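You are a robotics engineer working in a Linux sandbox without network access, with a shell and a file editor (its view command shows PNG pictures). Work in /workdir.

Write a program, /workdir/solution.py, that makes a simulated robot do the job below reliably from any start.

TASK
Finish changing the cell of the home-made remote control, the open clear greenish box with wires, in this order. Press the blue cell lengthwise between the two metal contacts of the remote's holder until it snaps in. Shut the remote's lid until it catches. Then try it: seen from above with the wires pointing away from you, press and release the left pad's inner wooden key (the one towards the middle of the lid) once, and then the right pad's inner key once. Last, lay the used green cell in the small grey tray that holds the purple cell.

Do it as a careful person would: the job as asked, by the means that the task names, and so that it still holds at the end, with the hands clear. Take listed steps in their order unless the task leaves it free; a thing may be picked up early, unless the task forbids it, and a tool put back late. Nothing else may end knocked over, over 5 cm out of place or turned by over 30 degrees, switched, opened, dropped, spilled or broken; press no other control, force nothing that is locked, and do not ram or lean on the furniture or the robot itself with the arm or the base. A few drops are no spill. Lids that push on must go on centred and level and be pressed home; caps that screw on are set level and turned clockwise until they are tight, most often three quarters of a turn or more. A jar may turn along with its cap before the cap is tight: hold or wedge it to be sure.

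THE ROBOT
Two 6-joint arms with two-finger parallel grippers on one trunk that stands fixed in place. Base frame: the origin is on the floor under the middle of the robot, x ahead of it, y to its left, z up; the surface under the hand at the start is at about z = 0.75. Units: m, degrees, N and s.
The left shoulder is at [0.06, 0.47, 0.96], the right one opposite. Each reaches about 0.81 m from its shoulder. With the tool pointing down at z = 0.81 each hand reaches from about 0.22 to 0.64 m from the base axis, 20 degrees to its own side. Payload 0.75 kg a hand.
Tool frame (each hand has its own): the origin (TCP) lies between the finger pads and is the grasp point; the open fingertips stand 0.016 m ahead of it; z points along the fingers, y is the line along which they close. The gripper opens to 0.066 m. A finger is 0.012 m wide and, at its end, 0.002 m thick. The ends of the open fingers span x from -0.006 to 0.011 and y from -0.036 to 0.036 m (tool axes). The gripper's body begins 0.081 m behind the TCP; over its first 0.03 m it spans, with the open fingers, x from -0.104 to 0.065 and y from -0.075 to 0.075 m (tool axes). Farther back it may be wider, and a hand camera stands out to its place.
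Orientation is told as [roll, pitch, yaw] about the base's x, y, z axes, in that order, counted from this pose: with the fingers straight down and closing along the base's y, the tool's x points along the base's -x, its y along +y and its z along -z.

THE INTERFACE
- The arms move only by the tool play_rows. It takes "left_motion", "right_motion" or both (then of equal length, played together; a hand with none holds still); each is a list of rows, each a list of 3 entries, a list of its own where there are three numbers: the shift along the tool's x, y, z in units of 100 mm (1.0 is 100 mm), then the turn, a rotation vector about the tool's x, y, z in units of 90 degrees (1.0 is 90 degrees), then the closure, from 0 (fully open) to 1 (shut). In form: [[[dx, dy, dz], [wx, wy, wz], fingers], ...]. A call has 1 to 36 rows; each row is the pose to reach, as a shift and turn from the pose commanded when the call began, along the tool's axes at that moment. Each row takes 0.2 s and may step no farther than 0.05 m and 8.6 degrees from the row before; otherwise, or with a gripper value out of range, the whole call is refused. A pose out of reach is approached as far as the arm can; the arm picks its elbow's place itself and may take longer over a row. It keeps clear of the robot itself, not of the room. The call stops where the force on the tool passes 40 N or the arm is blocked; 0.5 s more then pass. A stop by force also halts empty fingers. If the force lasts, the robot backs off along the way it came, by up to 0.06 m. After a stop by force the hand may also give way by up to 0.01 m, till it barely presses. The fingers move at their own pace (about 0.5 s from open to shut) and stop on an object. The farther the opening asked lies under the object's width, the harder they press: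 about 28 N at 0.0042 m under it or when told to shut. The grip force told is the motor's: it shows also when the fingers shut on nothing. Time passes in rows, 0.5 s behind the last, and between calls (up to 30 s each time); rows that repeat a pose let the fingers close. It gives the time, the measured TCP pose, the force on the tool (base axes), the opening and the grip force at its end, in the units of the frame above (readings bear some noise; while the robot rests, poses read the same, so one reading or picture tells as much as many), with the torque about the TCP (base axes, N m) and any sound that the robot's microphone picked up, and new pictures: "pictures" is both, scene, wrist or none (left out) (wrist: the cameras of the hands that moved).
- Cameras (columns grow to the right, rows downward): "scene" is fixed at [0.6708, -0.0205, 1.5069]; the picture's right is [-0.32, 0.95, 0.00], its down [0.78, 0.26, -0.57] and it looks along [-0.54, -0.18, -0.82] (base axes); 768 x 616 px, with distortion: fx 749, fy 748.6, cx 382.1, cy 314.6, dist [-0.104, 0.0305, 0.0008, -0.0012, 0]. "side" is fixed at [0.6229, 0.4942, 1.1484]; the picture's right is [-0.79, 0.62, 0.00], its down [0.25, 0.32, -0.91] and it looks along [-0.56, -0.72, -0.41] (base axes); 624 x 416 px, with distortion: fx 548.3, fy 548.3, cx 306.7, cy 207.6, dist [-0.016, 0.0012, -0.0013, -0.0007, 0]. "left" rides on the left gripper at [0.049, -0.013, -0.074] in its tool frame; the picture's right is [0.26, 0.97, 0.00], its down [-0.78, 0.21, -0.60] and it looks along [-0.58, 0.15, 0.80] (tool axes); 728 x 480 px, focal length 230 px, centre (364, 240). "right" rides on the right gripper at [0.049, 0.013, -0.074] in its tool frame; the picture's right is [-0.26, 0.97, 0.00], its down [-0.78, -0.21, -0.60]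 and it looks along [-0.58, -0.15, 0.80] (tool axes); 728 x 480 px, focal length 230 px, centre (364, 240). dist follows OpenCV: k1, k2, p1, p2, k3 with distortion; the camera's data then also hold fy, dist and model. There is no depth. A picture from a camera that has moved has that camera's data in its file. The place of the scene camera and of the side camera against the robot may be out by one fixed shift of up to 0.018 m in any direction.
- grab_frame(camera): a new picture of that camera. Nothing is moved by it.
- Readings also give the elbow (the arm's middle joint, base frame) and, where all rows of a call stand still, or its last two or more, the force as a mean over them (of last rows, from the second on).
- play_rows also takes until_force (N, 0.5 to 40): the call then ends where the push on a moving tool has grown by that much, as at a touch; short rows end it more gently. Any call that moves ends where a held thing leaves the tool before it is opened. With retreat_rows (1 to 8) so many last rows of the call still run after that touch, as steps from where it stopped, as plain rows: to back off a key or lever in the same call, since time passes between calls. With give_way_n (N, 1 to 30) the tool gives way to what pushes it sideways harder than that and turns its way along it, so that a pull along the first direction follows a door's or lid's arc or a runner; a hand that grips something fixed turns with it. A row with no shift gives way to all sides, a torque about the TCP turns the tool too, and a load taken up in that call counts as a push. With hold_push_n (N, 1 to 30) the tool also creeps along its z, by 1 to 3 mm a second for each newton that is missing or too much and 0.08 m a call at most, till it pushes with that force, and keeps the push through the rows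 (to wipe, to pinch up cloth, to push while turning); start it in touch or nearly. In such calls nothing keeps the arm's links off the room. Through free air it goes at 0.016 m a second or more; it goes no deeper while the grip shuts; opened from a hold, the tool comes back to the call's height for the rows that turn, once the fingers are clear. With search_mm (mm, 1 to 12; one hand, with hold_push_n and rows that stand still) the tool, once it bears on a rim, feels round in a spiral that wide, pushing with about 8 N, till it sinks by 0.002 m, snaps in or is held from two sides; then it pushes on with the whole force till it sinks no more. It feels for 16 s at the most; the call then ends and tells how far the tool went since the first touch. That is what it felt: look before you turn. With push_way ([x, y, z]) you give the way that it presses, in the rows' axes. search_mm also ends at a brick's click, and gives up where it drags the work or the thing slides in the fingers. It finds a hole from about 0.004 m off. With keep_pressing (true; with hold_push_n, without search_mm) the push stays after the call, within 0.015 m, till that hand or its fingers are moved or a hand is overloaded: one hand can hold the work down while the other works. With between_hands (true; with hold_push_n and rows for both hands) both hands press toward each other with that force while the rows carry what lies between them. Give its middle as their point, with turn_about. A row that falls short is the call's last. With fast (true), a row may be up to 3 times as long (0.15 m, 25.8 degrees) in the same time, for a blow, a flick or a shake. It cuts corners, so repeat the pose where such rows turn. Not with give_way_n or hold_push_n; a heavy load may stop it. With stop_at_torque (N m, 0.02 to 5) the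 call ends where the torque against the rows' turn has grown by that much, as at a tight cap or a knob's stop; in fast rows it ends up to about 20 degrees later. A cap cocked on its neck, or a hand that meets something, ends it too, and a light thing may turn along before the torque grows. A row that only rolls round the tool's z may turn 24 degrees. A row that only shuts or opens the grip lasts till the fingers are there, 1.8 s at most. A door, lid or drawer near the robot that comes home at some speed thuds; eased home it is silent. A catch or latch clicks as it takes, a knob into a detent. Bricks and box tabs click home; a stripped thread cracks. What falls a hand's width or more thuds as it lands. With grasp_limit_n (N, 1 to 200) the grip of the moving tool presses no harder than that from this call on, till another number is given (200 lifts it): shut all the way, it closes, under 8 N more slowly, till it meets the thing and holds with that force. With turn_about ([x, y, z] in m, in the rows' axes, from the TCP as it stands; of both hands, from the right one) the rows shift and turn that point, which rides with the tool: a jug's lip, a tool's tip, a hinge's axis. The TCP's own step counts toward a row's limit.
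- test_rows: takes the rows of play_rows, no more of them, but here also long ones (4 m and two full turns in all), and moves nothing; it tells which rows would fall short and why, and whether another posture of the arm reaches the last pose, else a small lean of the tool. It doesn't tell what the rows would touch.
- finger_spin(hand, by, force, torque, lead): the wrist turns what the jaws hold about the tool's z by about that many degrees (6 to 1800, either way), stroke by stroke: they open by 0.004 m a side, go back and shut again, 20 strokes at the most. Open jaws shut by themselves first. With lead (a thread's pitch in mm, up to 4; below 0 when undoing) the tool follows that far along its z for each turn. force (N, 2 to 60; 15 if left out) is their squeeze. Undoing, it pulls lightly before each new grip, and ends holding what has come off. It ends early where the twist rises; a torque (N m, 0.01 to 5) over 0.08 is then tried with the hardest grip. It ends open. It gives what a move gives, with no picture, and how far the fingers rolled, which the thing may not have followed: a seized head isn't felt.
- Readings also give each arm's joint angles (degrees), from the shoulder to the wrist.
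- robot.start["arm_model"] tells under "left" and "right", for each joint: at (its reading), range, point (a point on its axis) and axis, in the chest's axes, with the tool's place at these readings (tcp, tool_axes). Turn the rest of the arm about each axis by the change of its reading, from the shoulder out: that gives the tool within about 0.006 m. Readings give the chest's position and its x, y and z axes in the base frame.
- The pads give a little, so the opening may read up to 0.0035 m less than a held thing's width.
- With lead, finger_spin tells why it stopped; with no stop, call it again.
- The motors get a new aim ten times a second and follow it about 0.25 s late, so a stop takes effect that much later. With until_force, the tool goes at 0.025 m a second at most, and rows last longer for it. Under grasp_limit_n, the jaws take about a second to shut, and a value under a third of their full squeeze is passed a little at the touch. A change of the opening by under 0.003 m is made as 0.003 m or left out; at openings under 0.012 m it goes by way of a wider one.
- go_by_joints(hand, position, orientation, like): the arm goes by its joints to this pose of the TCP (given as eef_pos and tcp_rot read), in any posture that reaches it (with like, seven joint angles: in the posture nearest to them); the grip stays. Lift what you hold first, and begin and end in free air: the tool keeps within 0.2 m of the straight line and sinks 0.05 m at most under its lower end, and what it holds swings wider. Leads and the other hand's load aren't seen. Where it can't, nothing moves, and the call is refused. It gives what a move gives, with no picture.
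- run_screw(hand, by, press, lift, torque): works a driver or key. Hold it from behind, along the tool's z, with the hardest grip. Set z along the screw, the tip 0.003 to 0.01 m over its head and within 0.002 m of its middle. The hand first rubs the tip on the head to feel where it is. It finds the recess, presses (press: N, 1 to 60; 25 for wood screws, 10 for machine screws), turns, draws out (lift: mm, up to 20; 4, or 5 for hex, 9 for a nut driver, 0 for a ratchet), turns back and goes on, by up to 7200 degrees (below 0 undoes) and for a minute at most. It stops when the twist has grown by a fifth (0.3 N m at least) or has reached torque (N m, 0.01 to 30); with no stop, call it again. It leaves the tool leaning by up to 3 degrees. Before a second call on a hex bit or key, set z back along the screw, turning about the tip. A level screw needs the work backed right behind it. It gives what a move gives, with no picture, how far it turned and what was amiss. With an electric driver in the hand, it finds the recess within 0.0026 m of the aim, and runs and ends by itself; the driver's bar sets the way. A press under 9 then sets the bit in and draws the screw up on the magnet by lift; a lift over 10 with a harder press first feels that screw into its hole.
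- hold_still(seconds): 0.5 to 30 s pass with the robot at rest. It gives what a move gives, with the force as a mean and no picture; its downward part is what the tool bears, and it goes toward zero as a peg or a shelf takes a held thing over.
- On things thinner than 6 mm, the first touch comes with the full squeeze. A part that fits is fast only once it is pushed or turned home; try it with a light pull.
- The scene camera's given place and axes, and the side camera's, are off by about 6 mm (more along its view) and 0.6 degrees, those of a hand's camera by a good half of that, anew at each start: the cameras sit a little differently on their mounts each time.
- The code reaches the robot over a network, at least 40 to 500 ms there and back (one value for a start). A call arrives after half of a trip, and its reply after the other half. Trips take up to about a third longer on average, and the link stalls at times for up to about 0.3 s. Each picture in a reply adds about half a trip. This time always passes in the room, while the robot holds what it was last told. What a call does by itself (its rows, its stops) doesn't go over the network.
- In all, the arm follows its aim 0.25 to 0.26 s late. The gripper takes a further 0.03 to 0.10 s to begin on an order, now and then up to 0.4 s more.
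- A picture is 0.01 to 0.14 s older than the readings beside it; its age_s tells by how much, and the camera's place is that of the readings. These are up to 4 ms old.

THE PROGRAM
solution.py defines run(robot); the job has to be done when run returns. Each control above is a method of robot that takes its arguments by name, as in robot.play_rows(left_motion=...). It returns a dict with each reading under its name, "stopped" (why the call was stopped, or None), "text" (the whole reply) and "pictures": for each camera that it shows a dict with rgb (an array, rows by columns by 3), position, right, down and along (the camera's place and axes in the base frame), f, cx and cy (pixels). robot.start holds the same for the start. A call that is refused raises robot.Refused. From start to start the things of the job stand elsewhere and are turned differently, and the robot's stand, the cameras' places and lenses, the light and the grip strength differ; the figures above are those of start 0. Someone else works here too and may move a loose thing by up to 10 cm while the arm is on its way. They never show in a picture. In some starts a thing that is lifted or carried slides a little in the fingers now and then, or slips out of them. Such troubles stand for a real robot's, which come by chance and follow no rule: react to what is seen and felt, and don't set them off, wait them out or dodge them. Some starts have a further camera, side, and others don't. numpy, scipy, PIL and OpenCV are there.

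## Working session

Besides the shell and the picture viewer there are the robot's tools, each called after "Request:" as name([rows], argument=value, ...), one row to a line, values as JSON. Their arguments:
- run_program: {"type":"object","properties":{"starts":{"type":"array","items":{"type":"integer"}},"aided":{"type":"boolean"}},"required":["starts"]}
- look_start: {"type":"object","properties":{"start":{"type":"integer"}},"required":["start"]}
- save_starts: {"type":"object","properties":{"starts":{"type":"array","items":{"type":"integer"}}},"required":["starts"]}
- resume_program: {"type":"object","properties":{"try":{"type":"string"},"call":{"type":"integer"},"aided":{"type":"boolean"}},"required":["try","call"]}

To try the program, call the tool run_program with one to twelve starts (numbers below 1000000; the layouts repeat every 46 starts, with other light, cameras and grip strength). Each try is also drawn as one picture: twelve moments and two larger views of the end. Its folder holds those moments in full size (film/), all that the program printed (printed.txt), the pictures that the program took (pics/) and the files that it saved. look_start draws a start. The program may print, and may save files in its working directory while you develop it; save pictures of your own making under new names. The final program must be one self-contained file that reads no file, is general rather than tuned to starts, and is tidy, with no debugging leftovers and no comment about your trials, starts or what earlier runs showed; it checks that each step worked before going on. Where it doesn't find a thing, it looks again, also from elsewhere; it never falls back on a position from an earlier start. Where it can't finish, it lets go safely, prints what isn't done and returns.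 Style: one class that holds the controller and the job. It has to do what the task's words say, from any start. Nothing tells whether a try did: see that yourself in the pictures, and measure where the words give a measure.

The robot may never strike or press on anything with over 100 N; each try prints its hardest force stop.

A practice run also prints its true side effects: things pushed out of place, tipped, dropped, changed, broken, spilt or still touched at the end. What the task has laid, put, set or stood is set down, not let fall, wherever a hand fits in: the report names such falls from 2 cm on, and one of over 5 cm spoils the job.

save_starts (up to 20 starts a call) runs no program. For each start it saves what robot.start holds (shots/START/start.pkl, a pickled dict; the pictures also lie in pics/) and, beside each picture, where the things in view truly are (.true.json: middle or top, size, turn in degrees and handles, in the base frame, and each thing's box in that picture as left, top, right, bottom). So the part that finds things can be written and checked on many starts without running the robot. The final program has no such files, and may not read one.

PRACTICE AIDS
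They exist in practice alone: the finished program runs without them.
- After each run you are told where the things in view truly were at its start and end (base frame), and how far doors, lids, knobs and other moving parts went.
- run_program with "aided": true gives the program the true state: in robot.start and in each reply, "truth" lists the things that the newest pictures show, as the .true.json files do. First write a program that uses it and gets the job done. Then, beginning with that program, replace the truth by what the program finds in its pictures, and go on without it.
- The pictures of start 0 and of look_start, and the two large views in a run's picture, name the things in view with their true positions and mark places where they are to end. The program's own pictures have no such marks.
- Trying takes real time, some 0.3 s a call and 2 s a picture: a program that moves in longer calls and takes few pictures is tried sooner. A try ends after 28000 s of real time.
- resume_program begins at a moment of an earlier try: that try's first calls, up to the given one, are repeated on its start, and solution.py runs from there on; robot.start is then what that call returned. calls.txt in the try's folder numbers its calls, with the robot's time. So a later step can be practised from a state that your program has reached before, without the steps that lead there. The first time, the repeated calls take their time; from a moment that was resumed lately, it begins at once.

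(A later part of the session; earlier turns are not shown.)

```bash
cd /workdir; cat src/60_job.py
```

```text
# ---------------------------------------------------------------- the controller and the job

NAMES = {'remote': 'the remote', 'tray': 'the tray', 'blue': 'the blue cell', 'green': 'the green cell'}
OUTLOOKS = ((0.36, 0.13, 0), (0.5, 0.14, 0), (0.42, 0.2, 150), (0.34, 0.03, -80))
TRIES = 6


class CellChange:
    """Changes the remote's cell. A step that meets a setback raises RuntimeError and is begun anew."""

    def __init__(self, robot):
        self.robot = robot
        self.arms = []
        start = robot.start
        for name in HANDS:
            model = start['arm_model'][name]
            shoulder, elbow, wrist, tcp = (np.array(model['point'] + [model['tcp']]) + start['chest position'])[[1, 3, 5, 7]]
            mount = inv(view_of(start['pictures'][name]).pose) @ tool_pose(start[name + '_eef_pos'], start[name + '_tcp_rot'])
            self.arms.append(SimpleNamespace(
                name=name, side=np.sign(shoulder[1]), shoulder=shoulder, upper=norm(elbow - shoulder), fore=norm(wrist - elbow),
                hand=norm(tcp - wrist), closure=0.0, told_mount=mount, mount=mount, parked=False, held=None,
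                lag=np.radians([[-0.15, 0.4, 0.4, -0.3, -0.2, -0.1], [0.15, 2.8, 0.6, 0.3, 0.2, 0.1]])))
        self.outlooks = [(camera, None) for camera in ('scene', 'side') if camera in start['pictures']]
        self.outlooks += [(arm, tool_pose((x, y * arm.side, 0.97), (0, 0, yaw * arm.side)))
                          for x, y, yaw in OUTLOOKS for arm in self.arms]
        self.next_outlook = {name: cycle(self.outlooks) for name in NAMES}
        self.places = {}
        self.lid, self.loaded, self.heard = LID_OPEN, False, ''
        self.read(start)

    # ------------------------------------------------------------ moving

    def read(self, reply):
        for arm in self.arms:
            arm.at = tool_pose(reply[arm.name + '_eef_pos'], reply[arm.name + '_tcp_rot'])
            arm.opening, arm.joints = reply[arm.name + '_opening'], list(reply[arm.name + '_joint angles'])
        self.heard += reply.get('heard') or ''
        return reply

    def take_over(self, arm):
        """Makes the commanded pose, from which rows are counted, a known one."""
        arm.aim = arm.at
        angles = Rotation.from_matrix(arm.at[:3, :3] @ DOWN).as_euler('xyz', degrees=True)
        self.read(self.robot.go_by_joints(hand=arm.name, position=arm.at[:3, 3].tolist(), orientation=angles.tolist(),
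                                          like=arm.joints))

    def play(self, arm, aims, gap=None):
        """Commands these poses one after the other, with the fingers gap apart; gives why that was stopped, if it was."""
        if gap is not None:
            arm.closure = float(np.clip(1 - gap / OPEN_GAP, 0, 1))
        aims, arm.parked = list(aims), False
        while aims:
            rows, last, back = [], arm.aim, inv(arm.aim)
            while aims and len(rows) < 36 and norm(rotvec(back @ last)) < 2.8:
                step = inv(last) @ aims[0]
                parts = np.ceil(max(norm(step[:3, 3]) / 0.045, norm(rotvec(step)) / 0.14))
                last = aims.pop(0) if parts <= 1 else last @ rigid(step[:3, 3] / parts, rotvec(step) / parts)
                row = back @ last
                rows.append([(row[:3, 3] * 10).tolist(), (rotvec(row) * 2 / np.pi).tolist(), arm.closure])
            arm.aim = last
            reply = self.read(self.robot.play_rows(**{arm.name + '_motion': rows}, pictures='none'))
            if reply['stopped'] or any('out of reach' in key for key in reply):
                self.take_over(arm)
            if reply['stopped'] and (arm.held or 'left the tool' not in reply['stopped']):
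                return reply['stopped']
        return None

    def move(self, arm, *goals, pace=0.03, gap=None):
        """Takes the tool through the goals and learns from where it lands how far its joints lag."""
        aims, travel = aims_for(arm, way_through(arm, arm.at, goals, pace))
        stopped = self.play(arm, [pose_of(arm, q) for q in aims + aims[-1:]], gap)
        if stopped:
            raise RuntimeError(f'the {arm.name} arm was stopped ({stopped})')
        seen = joints_of(arm, arm.at) - joints_of(arm, arm.aim)
        for joint in np.nonzero(np.abs(travel) > 0.01)[0]:
            way = int(travel[joint] < 0)
            arm.lag[way, joint] += 0.5 * np.clip(seen[joint] - arm.lag[way, joint], -0.01, 0.01)

    def set_gap(self, arm, gap):
        self.play(arm, [arm.aim] * 3, gap)

    def rise(self, arm, height):
        """Draws the hand back along its fingers till their tips are this high over the table."""
        missing = TABLE + height - carry(arm.at, TIP)[2]
        if missing > 0.006:
            self.move(arm, leaned(arm, arm.at @ rigid((0, 0, missing / arm.at[2, 2]))), pace=0.012)

    def park(self, arm):
        if not arm.parked:
            self.rise(arm, HOVER)
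            self.move(arm, tool_pose((0.3, 0.42 * arm.side, 1.0), (0, 0, 0)), pace=0.04, gap=OPEN_GAP)
            arm.parked = True

    def travel(self, arm, goal, gap=None):
        """Goes to a pose clear of the remote's lid, with the other arm out of the way."""
        for other in self.arms:
            if other is not arm:
                self.park(other)
        self.rise(arm, CARRY_HEIGHT if arm.held else min(HOVER, carry(goal, TIP)[2] - TABLE))
        hulls = GRIPPER + [CARRIED] * bool(arm.held)
        self.move(arm, *route(arm, goal, max(gap or 0, arm.opening), self.obstacles(), hulls),
                  pace=0.018 if arm.held else 0.03, gap=gap)

    def obstacles(self):
        if 'remote' not in self.places:
            return PLATFORM
        return np.vstack([PLATFORM, carry(self.places['remote'], np.vstack([BOX_POINTS, carry(lid_pose(self.lid), LID_POINTS)]))])

    def approach(self, arm, name, goal, lifts, tolerance, gap=None):
        """Closes in on a thing by stages and looks again at each; goal(lift) is the tool's pose by its latest place.

        The hand always arrives from above, since it rests firmly only after a move down. The tolerance is along its axes.
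        """
        stage, lead = 0, []
        for _ in range(len(lifts) + 7):
            if stage == 0:
                self.travel(arm, goal(lifts[0]), gap)
            else:
                self.move(arm, *map(goal, [*lead, lifts[stage]]), pace=0.008)
            self.track(arm, name)
            miss, lead = carry(inv(arm.at) @ goal(lifts[stage]), TIP) - TIP, []
            if norm(miss) > 0.01 + lifts[stage] / 4:
                stage = 0
            elif stage + 1 < len(lifts):
                stage += 1
            elif all(np.abs(miss) < tolerance):
                return
            else:
                tolerance, lead = 1.4 * tolerance, [lifts[stage] + 0.008]
        raise RuntimeError(f'the hand did not settle at {NAMES[name]}')

    def push(self, arm, contact, force):
        """Goes on to the pose contact, presses with a force (remote's axes) and comes back in one call; gives what was heard."""
        down = way_between(arm, arm.at, contact, 0.004)
        back = way_between(arm, contact, leaned(arm, rigid((0, 0, 0.012)) @ arm.at), 0.008)
        aims, turn = aims_for(arm, down + back)[0], len(aims_for(arm, down)[0])
        give = give_of(arm, joints_of(arm, contact), self.places['remote'][:3, :3] @ force)
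        aims[turn:turn] = [aims[turn - 1] + share * give for share in (0.25, 0.5, 0.75, 1, 1, 1, 0.5)]
        self.heard = ''
        if self.play(arm, [pose_of(arm, q) for q in aims + aims[-1:]]):
            self.move(arm, back[-1], pace=0.008)
        return self.heard

    # ------------------------------------------------------------ looking

    def grab(self, camera):
        return view_of(self.robot.grab_frame(camera=camera)['pictures'][camera])

    def look(self, arm):
        """A picture of the hand's camera; it also tells how a held cell lies in the fingers now."""
        view = arm.view = self.grab(arm.name)
        arm.at = view.tool = view.pose @ arm.told_mount
        view.pose = view.tool @ inv(arm.mount)
        mask_fingers(view, arm.mount, arm.opening)
        if arm.held:
            self.check_grip(arm, view)
            mask_out(view, cell_outline(view, arm.mount @ arm.held.cell)[0])
        return view

    def calibrate(self, arm):
        """Finds how the camera sits on the hand by looking at the fingers against a wall."""
        gaps = (OPEN_GAP, 0.03)
        for pitch, yaw in ((-55, 0), (-65, 35), (-45, -25)):
            self.move(arm, tool_pose((0.45, 0.3 * arm.side, 1.05), (0, pitch, yaw * arm.side)), pace=0.04)
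            views = []
            for gap in gaps:
                self.set_gap(arm, gap)
                views.append(self.grab(arm.name))
            mount, share = fit_mount(views, gaps, arm.told_mount)
            if share > 0.75:
                arm.mount = mount
                return

    def find(self, view, name):
        """Seeks a thing in a picture, first where it was; notes its place and tells whether it was found."""
        known = self.places.get(name)
        place = self.find_cell(view, name, known) if name in HUES else self.find_model(view, name, known)
        if place is not None:
            self.places[name] = place
        return place is not None

    def find_cell(self, view, colour, known):
        if known is None:
            return next(iter(cells_in(view, colour)), None)
        level = level_cell(known[:3, 3], known[:3, 0] * (1, 1, 0))
        place, share, visible = fit_cell([view], colour, level, (0.004, 0.004, 0.007, 0.06, 0.1))
        if share < 0.75 or visible < 0.3:
            others = [other for other in cells_in(view, colour) if norm(other[:3, 3] - known[:3, 3]) < 0.15]
            if others:
                place = others[0]
            elif share < 0.5 or visible < 0.3:
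                return None
        return level_cell(place[:3, 3], place[:3, 0] * np.sign(place[:3, 0] @ known[:3, 0]))

    def find_model(self, view, name, known):
        model = TRAY if name == 'tray' else remote_model(self.lid, self.loaded)
        found = [] if known is None else [align(view, model, known, [0.006] * 3 + [0.03] * 3, (0.003, 0.0015, 0.0007))]
        if not found or found[0][1] < 0.6:
            found.append(search(view, model, [place for place, _ in found]))
        place, score = max(found, key=lambda one: one[1])
        if score > 0.5 and (name != 'tray' or score > 0.7 or has_colour(view, place @ rigid(PURPLE_AT), 'purple')):
            return place
        return None

    def track(self, arm, name):
        if not self.find(self.look(arm), name):
            del self.places[name]
            raise RuntimeError(f'{NAMES[name]} is not where it was')
        return self.places[name]

    def survey(self, name):
        """Seeks a thing from one outlook after another, going on where the last search for it left off."""
        for camera, pose in islice(self.next_outlook[name], len(self.outlooks)):
            if pose is None:
                for arm in self.arms:
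                    self.park(arm)
            else:
                self.travel(camera, reachable(camera, pose), OPEN_GAP)
            if self.find(self.grab(camera) if pose is None else self.look(camera), name):
                return
        raise RuntimeError(f'{NAMES[name]} was not found')

    def handiest(self, name, points):
        """The arm, and the side for its camera, that work most easily at these points of a thing."""
        def cost(choice):
            arm, side = choice
            poses = [self.places[name] @ tip_at(point, (side, 0, 0)) for point in points]
            turn = norm(rotvec(inv(arm.at) @ poses[0]))
            return max(strain(arm, pose) + stretch(arm, pose) for pose in poses) + 0.1 * arm.parked + 0.03 * turn

        return min(((arm, side) for arm in self.arms for side in (1, -1)), key=cost)

    def hover(self, arm, name, across):
        """Looks at a thing from above, with the camera on the side across."""
        point = (*(self.places[name][:2, 3] + 0.015 * across[:2]), TABLE + HOVER)
        self.travel(arm, reachable(arm, tip_at(point, across)), OPEN_GAP)
        return self.track(arm, name)

    def inspect(self, name):
        """Finds a thing if its place is not known, and takes a close look at it, past the lid; gives the arm that looked."""
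        if name not in self.places:
            self.survey(name)
        for _ in range(3):
            arm, side = self.handiest(name, [(0, 0, 0)])
            before = self.places[name]
            across = side * before[:3, 0]
            if name == 'blue':
                away = (before[:3, 3] - carry(self.places['remote'], lid_point(self.lid, 0.04, 0))) * (1, 1, 0)
                across = unit(away) if norm(away) < 0.11 else across
            if norm(self.hover(arm, name, across)[:3, 3] - before[:3, 3]) < 0.045:
                break
        self.next_outlook[name] = cycle(self.outlooks)
        return arm

    def find_plus_end(self, arm):
        """Lets the blue cell's x axis point to its plus end; looks from more sides while that is in doubt."""
        across, lead = arm.at[:3, 0], groove_lead(arm.view, self.places['blue'])
        for turn in (0.9, -0.9, 2.0, -2.0):
            if abs(lead) < 0.1:
                place = self.hover(arm, 'blue', carry(rigid(turn=(0, 0, turn)), across))
                lead += groove_lead(arm.view, place)
        self.places['blue'] = self.places['blue'] @ rigid(turn=(0, 0, np.pi * (lead < 0)))

    # ------------------------------------------------------------ handling a cell

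    def check_grip(self, arm, view):
        """Makes sure that the cell is still held, and measures how it lies between the fingers."""
        held = arm.held
        if not 0.009 < arm.opening < 0.0145:
            self.places[held.colour], arm.held = level_cell(carry(view.tool @ held.cell, (0, 0, 0)), (view.tool @ held.cell)[:3, 0]), None
            raise RuntimeError(f'{NAMES[held.colour]} has left the fingers')
        cell, share, _ = fit_cell([view], held.colour, view.tool @ held.taken, (0.003, 0.0007, 0.0015, 0.06, 0.01))
        if share < 0.7:
            cell, share, _ = fit_cell([view], held.colour, view.tool @ held.cell, (0.008, 0.0007, 0.004, 0.2, 0.01), (16, 12, 8, 5, 3, 2))
            held.taken = inv(view.tool) @ cell if share > 0.7 else held.taken
        if share > 0.5:
            held.cell = inv(view.tool) @ cell

    def awkwardness(self, places, gap, grips=GRIPS):
        """For each arm and each grip, how awkward it is on a cell at the best of these places."""
        obstacles = self.obstacles()
        return np.array([[min(easiest_roll(arm, place, grip, gap, obstacles)[0] for place in places) for grip in grips]
                         for arm in self.arms])

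    def pick_gap(self, colour):
        """How far the fingers open for a cell: less where it lies in the remote."""
        inside = 'remote' in self.places and all(np.abs((inv(self.places['remote']) @ self.places[colour])[:2, 3]) < mm(50, 38))
        return BERTHS['remote'].gap if inside else PICK_GAP

    def pick(self, colour, costs):
        """Takes a cell with the arm and the grip that cost least; gives the arm."""
        index, choice = np.unravel_index(costs.argmin(), costs.shape)
        arm, grip, planned = self.arms[index], GRIPS[choice], self.places[colour]
        gap = self.pick_gap(colour)
        roll = easiest_roll(arm, planned, grip, gap, self.obstacles())[1]

        def goal(lift):
            place = self.places[colour]
            if norm(place[:3, 3] - planned[:3, 3]) > 0.045 or place[:3, 0] @ planned[:3, 0] < 0.9:
                raise RuntimeError(f'{NAMES[colour]} has moved')
            return leaned(arm, holding(place, rigid((0, 0, lift + 0.002 * (gap < PICK_GAP))) @ grip, roll))

        self.approach(arm, colour, goal, (0.1, 0.05, 0.02, 0), mm(6, 3, 2.2), gap)
        cell = inv(arm.view.tool) @ self.places[colour]
        cell = level_cell(cell[:3, 3] * (1, 0, 1), cell[:3, 0] * (1, 0, 1), (0, 0, -1))
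        self.set_gap(arm, 0)
        arm.held = SimpleNamespace(colour=colour, cell=cell, taken=cell, source=self.places[colour])
        self.rise(arm, CARRY_HEIGHT)
        self.look(arm)
        return arm

    def let_go(self, arm, gap):
        place = arm.at @ arm.held.cell
        self.places[arm.held.colour], arm.held = level_cell(place[:3, 3], place[:3, 0]), None
        self.set_gap(arm, gap)
        self.rise(arm, 0.05)

    def put(self, arm, name):
        """Lays the held cell in the remote's holder or in the tray."""
        berth, obstacles = BERTHS[name], self.obstacles()
        (cost, roll), target = min(((easiest_roll(arm, self.places[name] @ place, inv(arm.held.cell), berth.gap, obstacles), place)
                                    for place in berth.places), key=lambda one: one[0])

        def goal(lift, step=berth.way[0]):
            aside = rigid(np.multiply(berth.lead, lift > 0.02))
            pose = self.places[name] @ aside @ holding(target @ step, rigid((0, 0, lift)) @ inv(arm.held.cell), roll)
            if lift < 0.02 and strain(arm, pose) > cost + 25:
                raise RuntimeError(f'{NAMES[name]} has moved out of reach for this grip')
            return leaned(arm, pose, about=arm.held.cell[:3, 3])

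        for _ in range(4):
            self.approach(arm, name, goal, berth.lifts, berth.tolerance)
            if name == 'tray' or self.ease_in(arm, [goal(0, step) for step in berth.way[1:]]):
                return self.let_go(arm, berth.gap)
        raise RuntimeError('the blue cell did not go between the contacts')

    def ease_in(self, arm, goals):
        """Slides the lowered minus end up to its contact and levels the cell; tells whether both ends are in."""
        self.move(arm, *goals, pace=0.002)
        cell = inv(self.track(arm, 'remote')) @ arm.at @ arm.held.cell
        return abs(cell[0, 3] - SEAT[0]) < 0.0022 and cell[2, 3] + 0.025 * abs(cell[2, 0]) < 0.0192

    def free_spot(self, view, level, arms):
        """A bare place on the table that these arms reach well."""
        points, seen, taken = bare_table(view, level)
        room = cKDTree(np.vstack([points[taken | ~seen], self.obstacles()])[:, :2]).query(points[:, :2])[0]
        far = np.max([norm(points[:, :2] - arm.shoulder[:2], axis=1) for arm in arms], axis=0)
        cost = (np.maximum(0, 0.055 - room) / 0.01) ** 2 + (np.maximum(0, far - 0.54) / 0.03) ** 2
        cost += (np.maximum(0, 0.3 - points[:, 0]) / 0.02) ** 2 + norm(points - view.pose[:3, 3], axis=1)
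        return points[cost.argmin()]

    def set_down(self, arm, place):
        """Lays the held cell on the table."""
        grip = inv(arm.held.cell)
        roll = easiest_roll(arm, place, grip, PICK_GAP, self.obstacles())[1]
        above, near, down = (reachable(arm, rigid((0, 0, lift)) @ holding(place, grip, roll))
                             for lift in (CARRY_HEIGHT, 0.012, -0.003))
        self.travel(arm, above)
        self.look(arm)
        self.move(arm, near, pace=0.008)
        self.push_down(arm, down)
        self.let_go(arm, 0.03)

    def push_down(self, arm, pose):
        self.play(arm, [pose_of(arm, q) for q in aims_for(arm, way_between(arm, arm.at, pose, 0.003) + [pose])[0]])

    def bring(self, colour, name):
        """Takes a cell to its berth; where no one grip suits both ends of the way, it is laid down in between."""
        berths = [self.places[name] @ place for place in BERTHS[name].places]
        here, there = self.awkwardness([self.places[colour]], self.pick_gap(colour)), self.awkwardness(berths, BERTHS[name].gap)
        if (here + there).min() > here.min() + there.min() + 2.5:
            first, second = self.arms[here.min(1).argmin()], self.arms[there.min(1).argmin()]
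            for arm in self.arms:
                self.park(arm)
            spot = self.free_spot(self.grab('scene'), TABLE, (first, second))
            swing = np.subtract(*(np.arctan2(*(point - second.shoulder)[1::-1]) for point in (spot, berths[0][:3, 3])))
            spot = level_cell((*spot[:2], self.places[colour][2, 3]), carry(rigid(turn=(0, 0, swing)), berths[0][:3, 0] * (1, 1, 0)))
            self.set_down(self.pick(colour, here + self.awkwardness([spot], PICK_GAP)), spot)
            here = self.awkwardness([self.places[colour]], PICK_GAP)
        arm = self.pick(colour, here + there)
        self.put(arm, name)
        return arm

    def cell_in(self, arm, colour, name):
        """The cell's pose in the frame of the remote or the tray, both taken from the hand's last picture."""
        if not self.find(arm.view, colour):
            self.places.pop(colour, None)
            self.loaded &= colour != 'blue'
            raise RuntimeError(f'{NAMES[colour]} is not in {NAMES[name]}')
        return inv(self.places[name]) @ self.places[colour]

    # ------------------------------------------------------------ the steps of the job

    def load_cell(self):
        arm = self.inspect('remote')
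        if not self.loaded:
            self.find_plus_end(self.inspect('blue'))
            arm = self.bring('blue', 'remote')
            self.loaded = True
        cell = self.measure_cell(arm)
        for force in (12, 18, 24):
            if on_holder(cell):
                arm, heard = self.press_cell(cell, force)
                cell = self.measure_cell(arm)
                if on_holder(cell) and cell[2, 3] < SEAT[2] + (0.004 if 'snap' in heard else 0.0015):
                    return
        self.loaded = False
        raise RuntimeError('the blue cell did not snap in' if on_holder(cell) else 'the blue cell lies askew on the holder')

    def measure_cell(self, arm):
        """The blue cell's pose in the remote, from two pictures taken side by side."""
        views = []
        for shift, gap in ((mm(0, 4, 20), 0.025), (mm(0, 55, 0), OPEN_GAP)):
            self.move(arm, reachable(arm, rigid(self.places['remote'][:3, :3] @ shift) @ arm.at), pace=0.012, gap=gap)
            place = self.track(arm, 'remote')
            views.append(SimpleNamespace(**{**vars(arm.view), 'pose': inv(place) @ arm.view.pose}))
            if len(views) == 1:
                cell = self.cell_in(arm, 'blue', 'remote')
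        return fit_cell(views, 'blue', cell, (0.003, 0.003, 0.006, 0.2, 0.05))[0]

    def press_cell(self, cell, force):
        """Presses the cell down with the fingers a little apart, towards its raised end; gives the arm and what was heard."""
        raised = np.clip(cell[2, 0] * np.sign(cell[0, 0]) * 0.2, -0.014, 0.014)
        seat = rigid(SEAT + (raised, 0, 0))
        grips = [rigid((0, 0, GRIP_DEPTH + 0.006)) @ grip for grip in GRIPS if abs(carry(grip, TIP)[0]) < 0.005]
        costs = self.awkwardness([self.places['remote'] @ seat], PRESS_GAP, grips)
        costs += [[0.5 * arm.parked + 0.1 * norm(rotvec(inv(arm.at) @ self.places['remote'] @ grip)) for grip in grips] for arm in self.arms]
        index, choice = np.unravel_index(costs.argmin(), costs.shape)
        arm, grip = self.arms[index], grips[choice]
        roll = easiest_roll(arm, self.places['remote'] @ seat, grip, PRESS_GAP, self.obstacles())[1]

        def goal(lift):
            return leaned(arm, self.places['remote'] @ rigid((0, 0, lift)) @ holding(seat, grip, roll), PRESS_STRETCH)

        self.approach(arm, 'remote', goal, (0.035, 0.022, 0.013), mm(4, 1.5, 4), PRESS_GAP)
        return arm, self.push(arm, goal(0), (-force * raised / 0.028, 0, -force))

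    def shut_lid(self):
        if 'remote' not in self.places:
            self.inspect('remote')
        arm, side = self.handiest('remote', [lid_point(LID_OPEN, 0.06, 0.01), CATCH])
        self.raise_lid(arm, side)
        self.swing_lid(arm, side)
        for force in (10, 16, 22):
            heard = self.press(arm, side, CATCH, force)
            self.lid = 0.0
            if 'click' in heard:
                self.rise(arm, 0.06)
                self.track(arm, 'remote')
                return
        raise RuntimeError('the lid did not catch')

    def raise_lid(self, arm, side):
        """Stands the lid up between both fingers, since a push from behind would only slide the light remote along."""
        end = self.places['remote'] @ lid_pose(np.radians(80)) @ tip_at(HINGE + mm(2, 36, 3), (side, 0, 0), (0, -1, 0))
        hand = inv(self.places['remote']) @ leaned(arm, end, PRESS_STRETCH)
        forward = hand[:3, 1] * np.sign(hand[1, 1])

        def straddle(angle, lift=0.0):
            inner, outer = lid_point(angle, 0.036, 0.002), lid_point(angle, LID_DEPTH, LID_THICKNESS)
            gap = (inner - outer) @ forward
            point = inner - gap / 2 * forward - lift * hand[:3, 2] + 0.008 * hand[0, 2] * np.array([1, 0, 0])
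            return leaned(arm, self.places['remote'] @ tip_at(point, hand[:3, 0], hand[:3, 2])), max(gap, LID_THICKNESS) + 0.002

        self.approach(arm, 'remote', lambda lift: straddle(LID_OPEN, lift)[0], (0.065, 0.035, 0), mm(4, 5, 5), 0.052)
        for angle in np.linspace(LID_OPEN, np.arctan2(-hand[2, 2], -hand[1, 2]), 6):
            pose, gap = straddle(angle)
            self.move(arm, pose, pace=0.004, gap=gap)
        self.set_gap(arm, 0.035)
        self.rise(arm, HOVER)

    def swing_lid(self, arm, side):
        """Pushes the lid along its arc with the shut fingers."""
        def behind(angle, lift=0.0):
            return leaned(arm, self.places['remote'] @ tip_at(lid_point(np.radians(angle), 0.06, 0.01) + (0, 0, lift), (side, 0, 0)))

        start = self.track(arm, 'remote')
        self.move(arm, behind(135, 0.055), gap=0)
        self.move(arm, behind(135), pace=0.012)
        for first, last in ((125, 75), (68, 45), (38, 14)):
            self.move(arm, *(behind(angle) for angle in np.linspace(first, last, 5)), pace=0.006)
            self.lid = np.radians(last)
            if norm(self.track(arm, 'remote')[:3, 3] - start[:3, 3]) > 0.02:
                self.lid = LID_OPEN
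                raise RuntimeError('the remote slid along instead of shutting')
        self.lid = np.radians(5)

    def press(self, arm, side, point, force):
        """Presses a point of the lid with the shut fingers and releases it; gives what was heard."""
        def goal(lift):
            place = self.places['remote']
            pose = leaned(arm, place @ tip_at(point + (0, 0, lift), (side, 0, 0)), PRESS_STRETCH)
            corners = fingertips(pose, 0)
            weights = np.exp(-(corners - corners[0]) @ place[:3, 2] / 0.001)
            return rigid(carry(pose, TIP) - weights @ corners / weights.sum()) @ pose

        self.approach(arm, 'remote', goal, (0.04, 0.022, 0.011), mm(2.5, 2.5, 5), 0)
        return self.push(arm, goal(0), (0, 0, -force))

    def try_key(self, pad):
        if 'remote' not in self.places:
            self.inspect('remote')
        arm, side = self.handiest('remote', list(INNER_KEYS.values()))
        for force in (8, 12, 16):
            if 'click' in self.press(arm, side, INNER_KEYS[pad], force):
                return
        raise RuntimeError('the key did not click')

    def store_cell(self):
        self.inspect('tray')
        self.inspect('green')
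        arm = self.bring('green', 'tray')
        self.set_gap(arm, OPEN_GAP)
        self.track(arm, 'tray')
        if any(np.abs(self.cell_in(arm, 'green', 'tray')[:3, 3]) > mm(18, 30, 19)):
            raise RuntimeError('the green cell does not lie in the tray')

    def prepare(self):
        for arm in self.arms:
            self.take_over(arm)
            self.calibrate(arm)
            self.park(arm)

    def recover(self):
        """Lays down what is still held and lifts the hands."""
        for arm in self.arms:
            if arm.held and arm.opening > 0.009:
                self.set_down(arm, arm.held.source)
            arm.held = None
            self.rise(arm, HOVER)

    def attempt(self, step):
        """Tries a step several times; gives the last setback if it never worked."""
        for again in range(TRIES):
            try:
                if again:
                    self.recover()
                return step()
            except (RuntimeError, ValueError, LookupError, cv2.error, self.robot.Refused) as error:
                setback = str(error)
                print(f'Setback: {setback}.')
        return setback

    def run(self):
        steps = [('get the arms ready', self.prepare),
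                 ('press the blue cell into the holder', self.load_cell),
                 ('shut the lid', self.shut_lid),
                 ("press the left pad's inner key", lambda: self.try_key('left')),
                 ("press the right pad's inner key", lambda: self.try_key('right')),
                 ('lay the green cell in the tray', self.store_cell)]
        while steps and self.attempt(steps[0][1]) is None:
            steps.pop(0)
        self.attempt(self.recover)
        for arm in self.arms:
            self.attempt(lambda: self.park(arm))
        print('Not done: ' + '; '.join(name for name, _ in steps) + '.' if steps else 'The job is done.')


def run(robot):
    CellChange(robot).run()
```

```bash
cd /workdir; cat src/10_geometry.py src/20_pictures.py src/25_fingers.py src/30_cells.py
```

```text
from colorsys import rgb_to_hsv
from itertools import cycle, islice
from types import SimpleNamespace

import cv2
import numpy as np
from scipy.ndimage import map_coordinates
from scipy.spatial import ConvexHull, cKDTree
from scipy.spatial.transform import Rotation

inv = np.linalg.inv
norm = np.linalg.norm

TABLE = 0.75
WORK_AREA = ((0.17, 0.78), (-0.42, 0.42))


# ---------------------------------------------------------------- poses (4x4, metres, radians)

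def rigid(shift=(0, 0, 0), turn=(0, 0, 0)):
    """A pose from a shift and a rotation vector."""
    pose = np.eye(4)
    pose[:3, :3] = cv2.Rodrigues(np.array(turn, float))[0]
    pose[:3, 3] = shift
    return pose


def frame(origin, z, x):
    """The pose with this z axis whose x axis lies nearest to x."""
    pose = rigid(origin)
    y = unit(np.cross(z, x))
    pose[:3, :3] = np.array([np.cross(y, unit(z)), y, unit(z)]).T
    return pose


def carry(pose, points):
    return np.asarray(points, float) @ pose[:3, :3].T + pose[:3, 3]


def rotvec(pose):
    return Rotation.from_matrix(pose[:3, :3]).as_rotvec()


def unit(vector):
    return np.asarray(vector, float) / (norm(vector, axis=-1, keepdims=True) + 1e-12)


def turned(pose, turn, about):
    """The pose turned by a rotation vector about a point, both in the outer frame."""
    return rigid(about, turn) @ rigid(-np.asarray(about)) @ pose


def mm(*values):
    return np.array(values, float) / 1000


# ---------------------------------------------------------------- pictures

def view_of(shot):
    """A picture with its camera; free marks the pixels that the fingers leave."""
    rgb = np.asarray(shot['rgb'])[..., :3].astype(np.float32)
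    return SimpleNamespace(
        rgb=rgb, free=np.ones(rgb.shape[:2], np.float32), pose=frame(shot['position'], shot['along'], shot['right']),
        focal=np.array([shot['f'], shot.get('fy') or shot['f']]), centre=np.array([shot['cx'], shot['cy']]) - 0.5,
        dist=shot.get('dist'))


def distort(view, xy):
    if view.dist is None:
        return xy
    k1, k2, p1, p2, k3 = view.dist
    x, y = xy[..., 0], xy[..., 1]
    r2 = np.minimum(x * x + y * y, 1.5)
    radial = 1 + r2 * (k1 + r2 * (k2 + r2 * k3))
    return np.stack([x * radial + 2 * p1 * x * y + p2 * (r2 + 2 * x * x),
                     y * radial + p1 * (r2 + 2 * y * y) + 2 * p2 * x * y], -1)


def project(view, points):
    """Pixels of points given in the camera's frame."""
    return distort(view, points[..., :2] / np.maximum(points[..., 2:], 0.005)) * view.focal + view.centre


def rays_of(view, pixels):
    seen = (np.asarray(pixels, float) - view.centre) / view.focal
    xy = seen
    for _ in range(0 if view.dist is None else 5):
        xy = xy + seen - distort(view, xy)
    return np.concatenate([xy, np.ones_like(xy[..., :1])], -1)


def on_level(view, pixels, height):
    """Where the rays of these pixels meet a level plane."""
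    rays = rays_of(view, pixels) @ view.pose[:3, :3].T
    return view.pose[:3, 3] + rays * (height - view.pose[2, 3]) / np.minimum(rays[..., 2:], -0.02)


def blur(image, sigma):
    return cv2.GaussianBlur(image, (0, 0), sigma)


def sample(image, pixels):
    """Values between the pixels; zero outside the picture."""
    return map_coordinates(image, [pixels[..., 1], pixels[..., 0]], order=1)


def find_edges(image, pixels, normals, reach):
    """Along each normal, the place of the steepest rise and its slope."""
    steps = np.arange(-reach - 1, reach + 1.01, 0.5)
    slope = 2 * np.gradient(sample(image, pixels[:, None] + normals[:, None] * steps[:, None]), axis=1)
    best = (slope * np.exp(-0.3 * (steps / reach) ** 2))[:, 2:-2].argmax(1) + 2
    before, peak, after = (slope[np.arange(len(best)), best + k] for k in (-1, 0, 1))
    shift = np.clip(0.25 * (before - after) / np.minimum(before - 2 * peak + after, -1e-9), -0.5, 0.5)
    return pixels + normals * (steps[best] + shift)[:, None], peak


def fit_edges(outline, pictures, spread, least, reaches, values=None):
    """Fits the values that outline(values) turns into pixels and normals, one pair for each picture.

    The values are drawn towards zero as spread allows; an edge counts from the slope least on.
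    Gives the values, the share of the visible outline that lies on an edge, and the share that is visible.
    """
    values = np.zeros(len(spread)) if values is None else values
    for reach in reaches:
        lines = outline(values)
        found = [find_edges(image, *line, reach) for (image, _), line in zip(pictures, lines)]
        edges, slope = (np.concatenate(part) for part in zip(*found))
        visible = np.concatenate([sample(free, line[0]) for (_, free), line in zip(pictures, lines)]) > 0.99
        normals = np.concatenate([line[1] for line in lines])
        trust = visible * np.clip(slope / least - 0.5, 0, 1)

        def misses(trial):
            return ((np.concatenate([line[0] for line in outline(trial)]) - edges) * normals).sum(1)

        miss = misses(values)
        jacobian = np.array([(misses(values + 0.02 * step) - miss) / 0.02 for step in np.diag(spread)]).T
        change = np.zeros(len(spread))
        for _ in range(4):
            weight = trust / (1 + ((miss + jacobian @ change) / (0.3 * reach)) ** 2)
            weighted = jacobian.T * weight
            change = -np.linalg.solve(weighted @ jacobian + np.eye(len(spread)), weighted @ miss + values / spread)
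        values = values + change * spread
    close = np.abs(miss + jacobian @ change) < 1.2
    return values, (trust * close).sum() / max(visible.sum(), 1), visible.mean()


# ---------------------------------------------------------------- fingers (tool frame in mm, y counted from the opening)

TIP = mm(5, 0, 15.3)
FINGER_HULLS = (
    [(0, 0, 15.3), (10, 0, 15.3), (10, 2, 15.3), (0, 2, 15.3), (-25, 6, -53), (22, 5, -30), (19, 20, -26), (-14, 20, -26)],
    [(x, y, z) for y in (5, 25.5) for x, z in ((22, -33), (28, -42), (31, -50), (30, -58), (26, -72), (-25, -55), (-25, -72))])
FINGER_EDGES = (((0, 0, 15.3), (-24.7, 6.8, -52.5), 1, np.linspace(0.04, 0.85, 16)),
                ((10, 0.85, 15.3), (17.5, 17.7, -22.5), -1, np.linspace(0.03, 0.42, 10)),
                ((10, 0.2, 15.3), (0, 0, 15.3), 1, np.linspace(0.25, 0.75, 4)))


def finger_points(points, opening, side):
    return (np.array(points) / 1000 + [0, opening / 2, 0]) * [1, side, 1]


def mask_out(view, pixels):
    outline = cv2.convexHull(np.rint(pixels).astype(np.int32))
    cv2.fillConvexPoly(view.free, outline, 0)
    cv2.polylines(view.free, [outline], True, 0, 5)


def mask_fingers(view, mount, opening):
    for side in (1, -1):
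        for hull in FINGER_HULLS:
            mask_out(view, project(view, carry(mount, finger_points(hull, opening, side))))


def fit_mount(views, openings, mount):
    """The tool's pose in its camera's frame, from the outlines of the dark fingers on a bright ground."""
    near = np.sign(inv(mount)[1, 3])
    samples = []
    for opening in openings:
        rows = [(a + share * (b - a), 0.02 * (b - a), side * outward)
                for side in (1, -1) for index, (*ends, outward, shares) in enumerate(FINGER_EDGES)
                if index < 2 or side != near or opening > 0.06
                for a, b in [finger_points(ends, opening, side)] for share in shares]
        samples.append([np.array(column) for column in zip(*rows)])

    def outline(values):
        pose = mount @ rigid(values[:3], values[3:])
        lines = []
        for view, (points, steps, outward) in zip(views, samples):
            pixels = project(view, carry(pose, points))
            along = unit(project(view, carry(pose, points + steps)) - pixels)
            lines.append((pixels, along[:, ::-1] * [-1, 1] * outward[:, None]))
        return lines

    pictures = [(blur(view.rgb.mean(2), 0.8), view.free) for view in views]
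    soft = [blur(np.log(image + 20), 2.5) for image, _ in pictures]

    def contrast(values):
        return sum((sample(image, pixels + 4 * normals) - sample(image, pixels - 4 * normals)).sum()
                   for image, (pixels, normals) in zip(soft, outline(values)))

    span = np.arange(-0.009, 0.0091, 0.002)
    coarse = max((np.array([x, y, z, 0, 0, 0]) for x in span for y in span for z in span), key=contrast)
    values, share, _ = fit_edges(outline, pictures, np.array([0.003] * 3 + [0.006] * 3), 3.0, (8, 5, 3, 3), coarse)
    return mount @ rigid(values[:3], values[3:]), share


# ---------------------------------------------------------------- cells (a cell's x axis runs along it, to its plus end)

CELL_LENGTH, CELL_RADIUS = 0.0476, 0.00655
HALO = 0.3  # pixels by which blur widens a cell
TINTS = {'blue': (-1, 0, 1), 'green': (-0.5, 1, -0.5)}
HUES = {'blue': (198, 232), 'green': (110, 165), 'purple': (238, 290)}


def tint(view, colour):
    """How strongly each pixel shows a cell's colour."""
    return view.rgb @ np.array(TINTS[colour], np.float32) / (view.rgb.sum(2) + 120)


def has_colour(view, place, colour):
    """Whether the more vivid half of a cell at place has the hue of this colour."""
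    points = mm(*[(x, y, 0) for x in range(-20, 21, 2) for y in range(-4, 5, 2)])
    pixels = project(view, carry(inv(view.pose) @ place, points))
    pixels = pixels[sample(view.free, pixels) > 0.99]
    if len(pixels) < 10:
        return False
    rgb = np.stack([sample(view.rgb[..., k], pixels) for k in range(3)], -1)
    chroma = np.ptp(rgb, axis=1) / (rgb.sum(1) + 120)
    vivid = chroma >= np.median(chroma)
    return chroma[vivid].mean() > 0.07 and HUES[colour][0] < 360 * rgb_to_hsv(*rgb[vivid].mean(0))[0] < HUES[colour][1]


def cell_outline(view, place):
    """Pixels and inward normals of the outline of a cell at place (camera frame)."""
    middle, axis = place[:3, 3], place[:3, 0]
    toward = (middle @ axis) * axis - middle
    limb = np.arccos(min(CELL_RADIUS / norm(toward), 0.99))
    toward = unit(toward)
    across = np.cross(axis, toward)
    runs = [(np.linspace(-0.46, 0.46, 14), np.full(14, side * limb)) for side in (1, -1)]
    for end in (0.5, -0.5):
        faces_us = end * (middle @ axis + end * CELL_LENGTH) < 0
        arc = np.linspace(-0.7, 0.7, 9)
        runs.append((np.full(9, end), np.pi + arc * (np.pi - limb) if faces_us else arc * limb))
    pixels, normals = [], []
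    for shares, angles in runs:
        points = middle + np.outer(shares * CELL_LENGTH, axis)
        points += CELL_RADIUS * (np.outer(np.cos(angles), toward) + np.outer(np.sin(angles), across))
        pixels.append(project(view, points))
        normals.append(unit(np.gradient(pixels[-1], axis=0))[:, ::-1] * [-1, 1])
    pixels, normals = np.concatenate(pixels), np.concatenate(normals)
    return pixels, normals * np.sign(((pixels.mean(0) - pixels) * normals).sum(1))[:, None]


def fit_cell(views, colour, guess, spread, reaches=(8, 5, 3, 2, 2)):
    """Refines a cell's pose; spread tells how far it may shift along its three axes and turn about y and z."""
    def pose(values):
        return guess @ rigid(values[:3], (0, *values[3:5]))

    def outline(values):
        lines = [cell_outline(view, inv(view.pose) @ pose(values)) for view in views]
        return [(pixels - (HALO + values[5]) * inward, inward) for pixels, inward in lines]

    def without_print(view):
        size = 1 + 2 * round(0.002 * view.focal[0] / norm(guess[:3, 3] - view.pose[:3, 3]))
        return cv2.morphologyEx(blur(view.rgb @ np.float32(TINTS[colour]), 0.7), cv2.MORPH_CLOSE, np.ones((size, size)))

    pictures = [(without_print(view), view.free) for view in views]
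    values, share, visible = fit_edges(outline, pictures, np.array([*spread, HALO]), 3.5, reaches)
    return pose(values), share, visible


def level_cell(middle, axis, up=(0, 0, 1)):
    """A cell's pose with its x axis along axis and its z axis as near to up as that allows."""
    return frame(middle, np.cross(axis, np.cross(up, axis)), axis)


def groove_lead(view, cell):
    """By how much the blue cell glints more near its +x end than near the other; only the plus end has a groove that does."""
    place = inv(view.pose) @ cell
    middle, axis = place[:3, 3], place[:3, 0]
    toward = unit((middle @ axis) * axis - middle)
    along, angles = np.arange(-27, 27.1, 0.25) / 1000, np.linspace(-0.9, 0.9, 19)[:, None, None]
    ring = np.cos(angles) * toward + np.sin(angles) * np.cross(axis, toward)
    pixels = project(view, middle + along[:, None] * axis + CELL_RADIUS * ring)
    light = sample(np.log(view.rgb[..., :2].sum(2) + 60), pixels)
    sleeve = sample(tint(view, 'blue') * view.free, pixels) > 0.15
    ridge = np.maximum(0, light[:, 6:-6] - np.maximum(light[:, :-12], light[:, 12:])) * sleeve[:, :-12] * sleeve[:, 12:]
    glint = np.sqrt((ridge ** 2).mean(0))
    return glint[-34:].max() - glint[:34].max()


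def cells_in(view, colour):
    """Poses of the cells of this colour in the picture, the clearest first."""
    patches = cv2.morphologyEx((blur(tint(view, colour), 1.0) > 0.07) * view.free, cv2.MORPH_CLOSE, np.ones((5, 5)))
    count, labels, stats, _ = cv2.connectedComponentsWithStats(patches.astype(np.uint8))
    found = []
    for label in np.nonzero(stats[1:count, cv2.CC_STAT_AREA] > 40)[0] + 1:
        points = on_level(view, np.argwhere(labels == label)[:, ::-1], TABLE + 0.007)
        middle = points.mean(0)
        _, widths, axes = np.linalg.svd((points - middle) / np.sqrt(len(points) / 12), full_matrices=False)
        if not (0.02 < widths[0] < 0.09 and all(low < at < high for at, (low, high) in zip(middle, WORK_AREA))):
            continue
        reach = max(4, round(0.006 * view.focal[0] / norm(middle - view.pose[:3, 3])))
        pose, share, visible = fit_cell([view], colour, level_cell(middle, axes[0]), (0.008, 0.008, 0.008, 0.08, 0.2),
                                        (reach, reach, 3, 2, 2))
        if share > 0.6 and visible > 0.4 and has_colour(view, pose, colour):
            found.append((share * np.sqrt(visible), pose))
    return [pose for _, pose in sorted(found, key=lambda one: -one[0])]
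```

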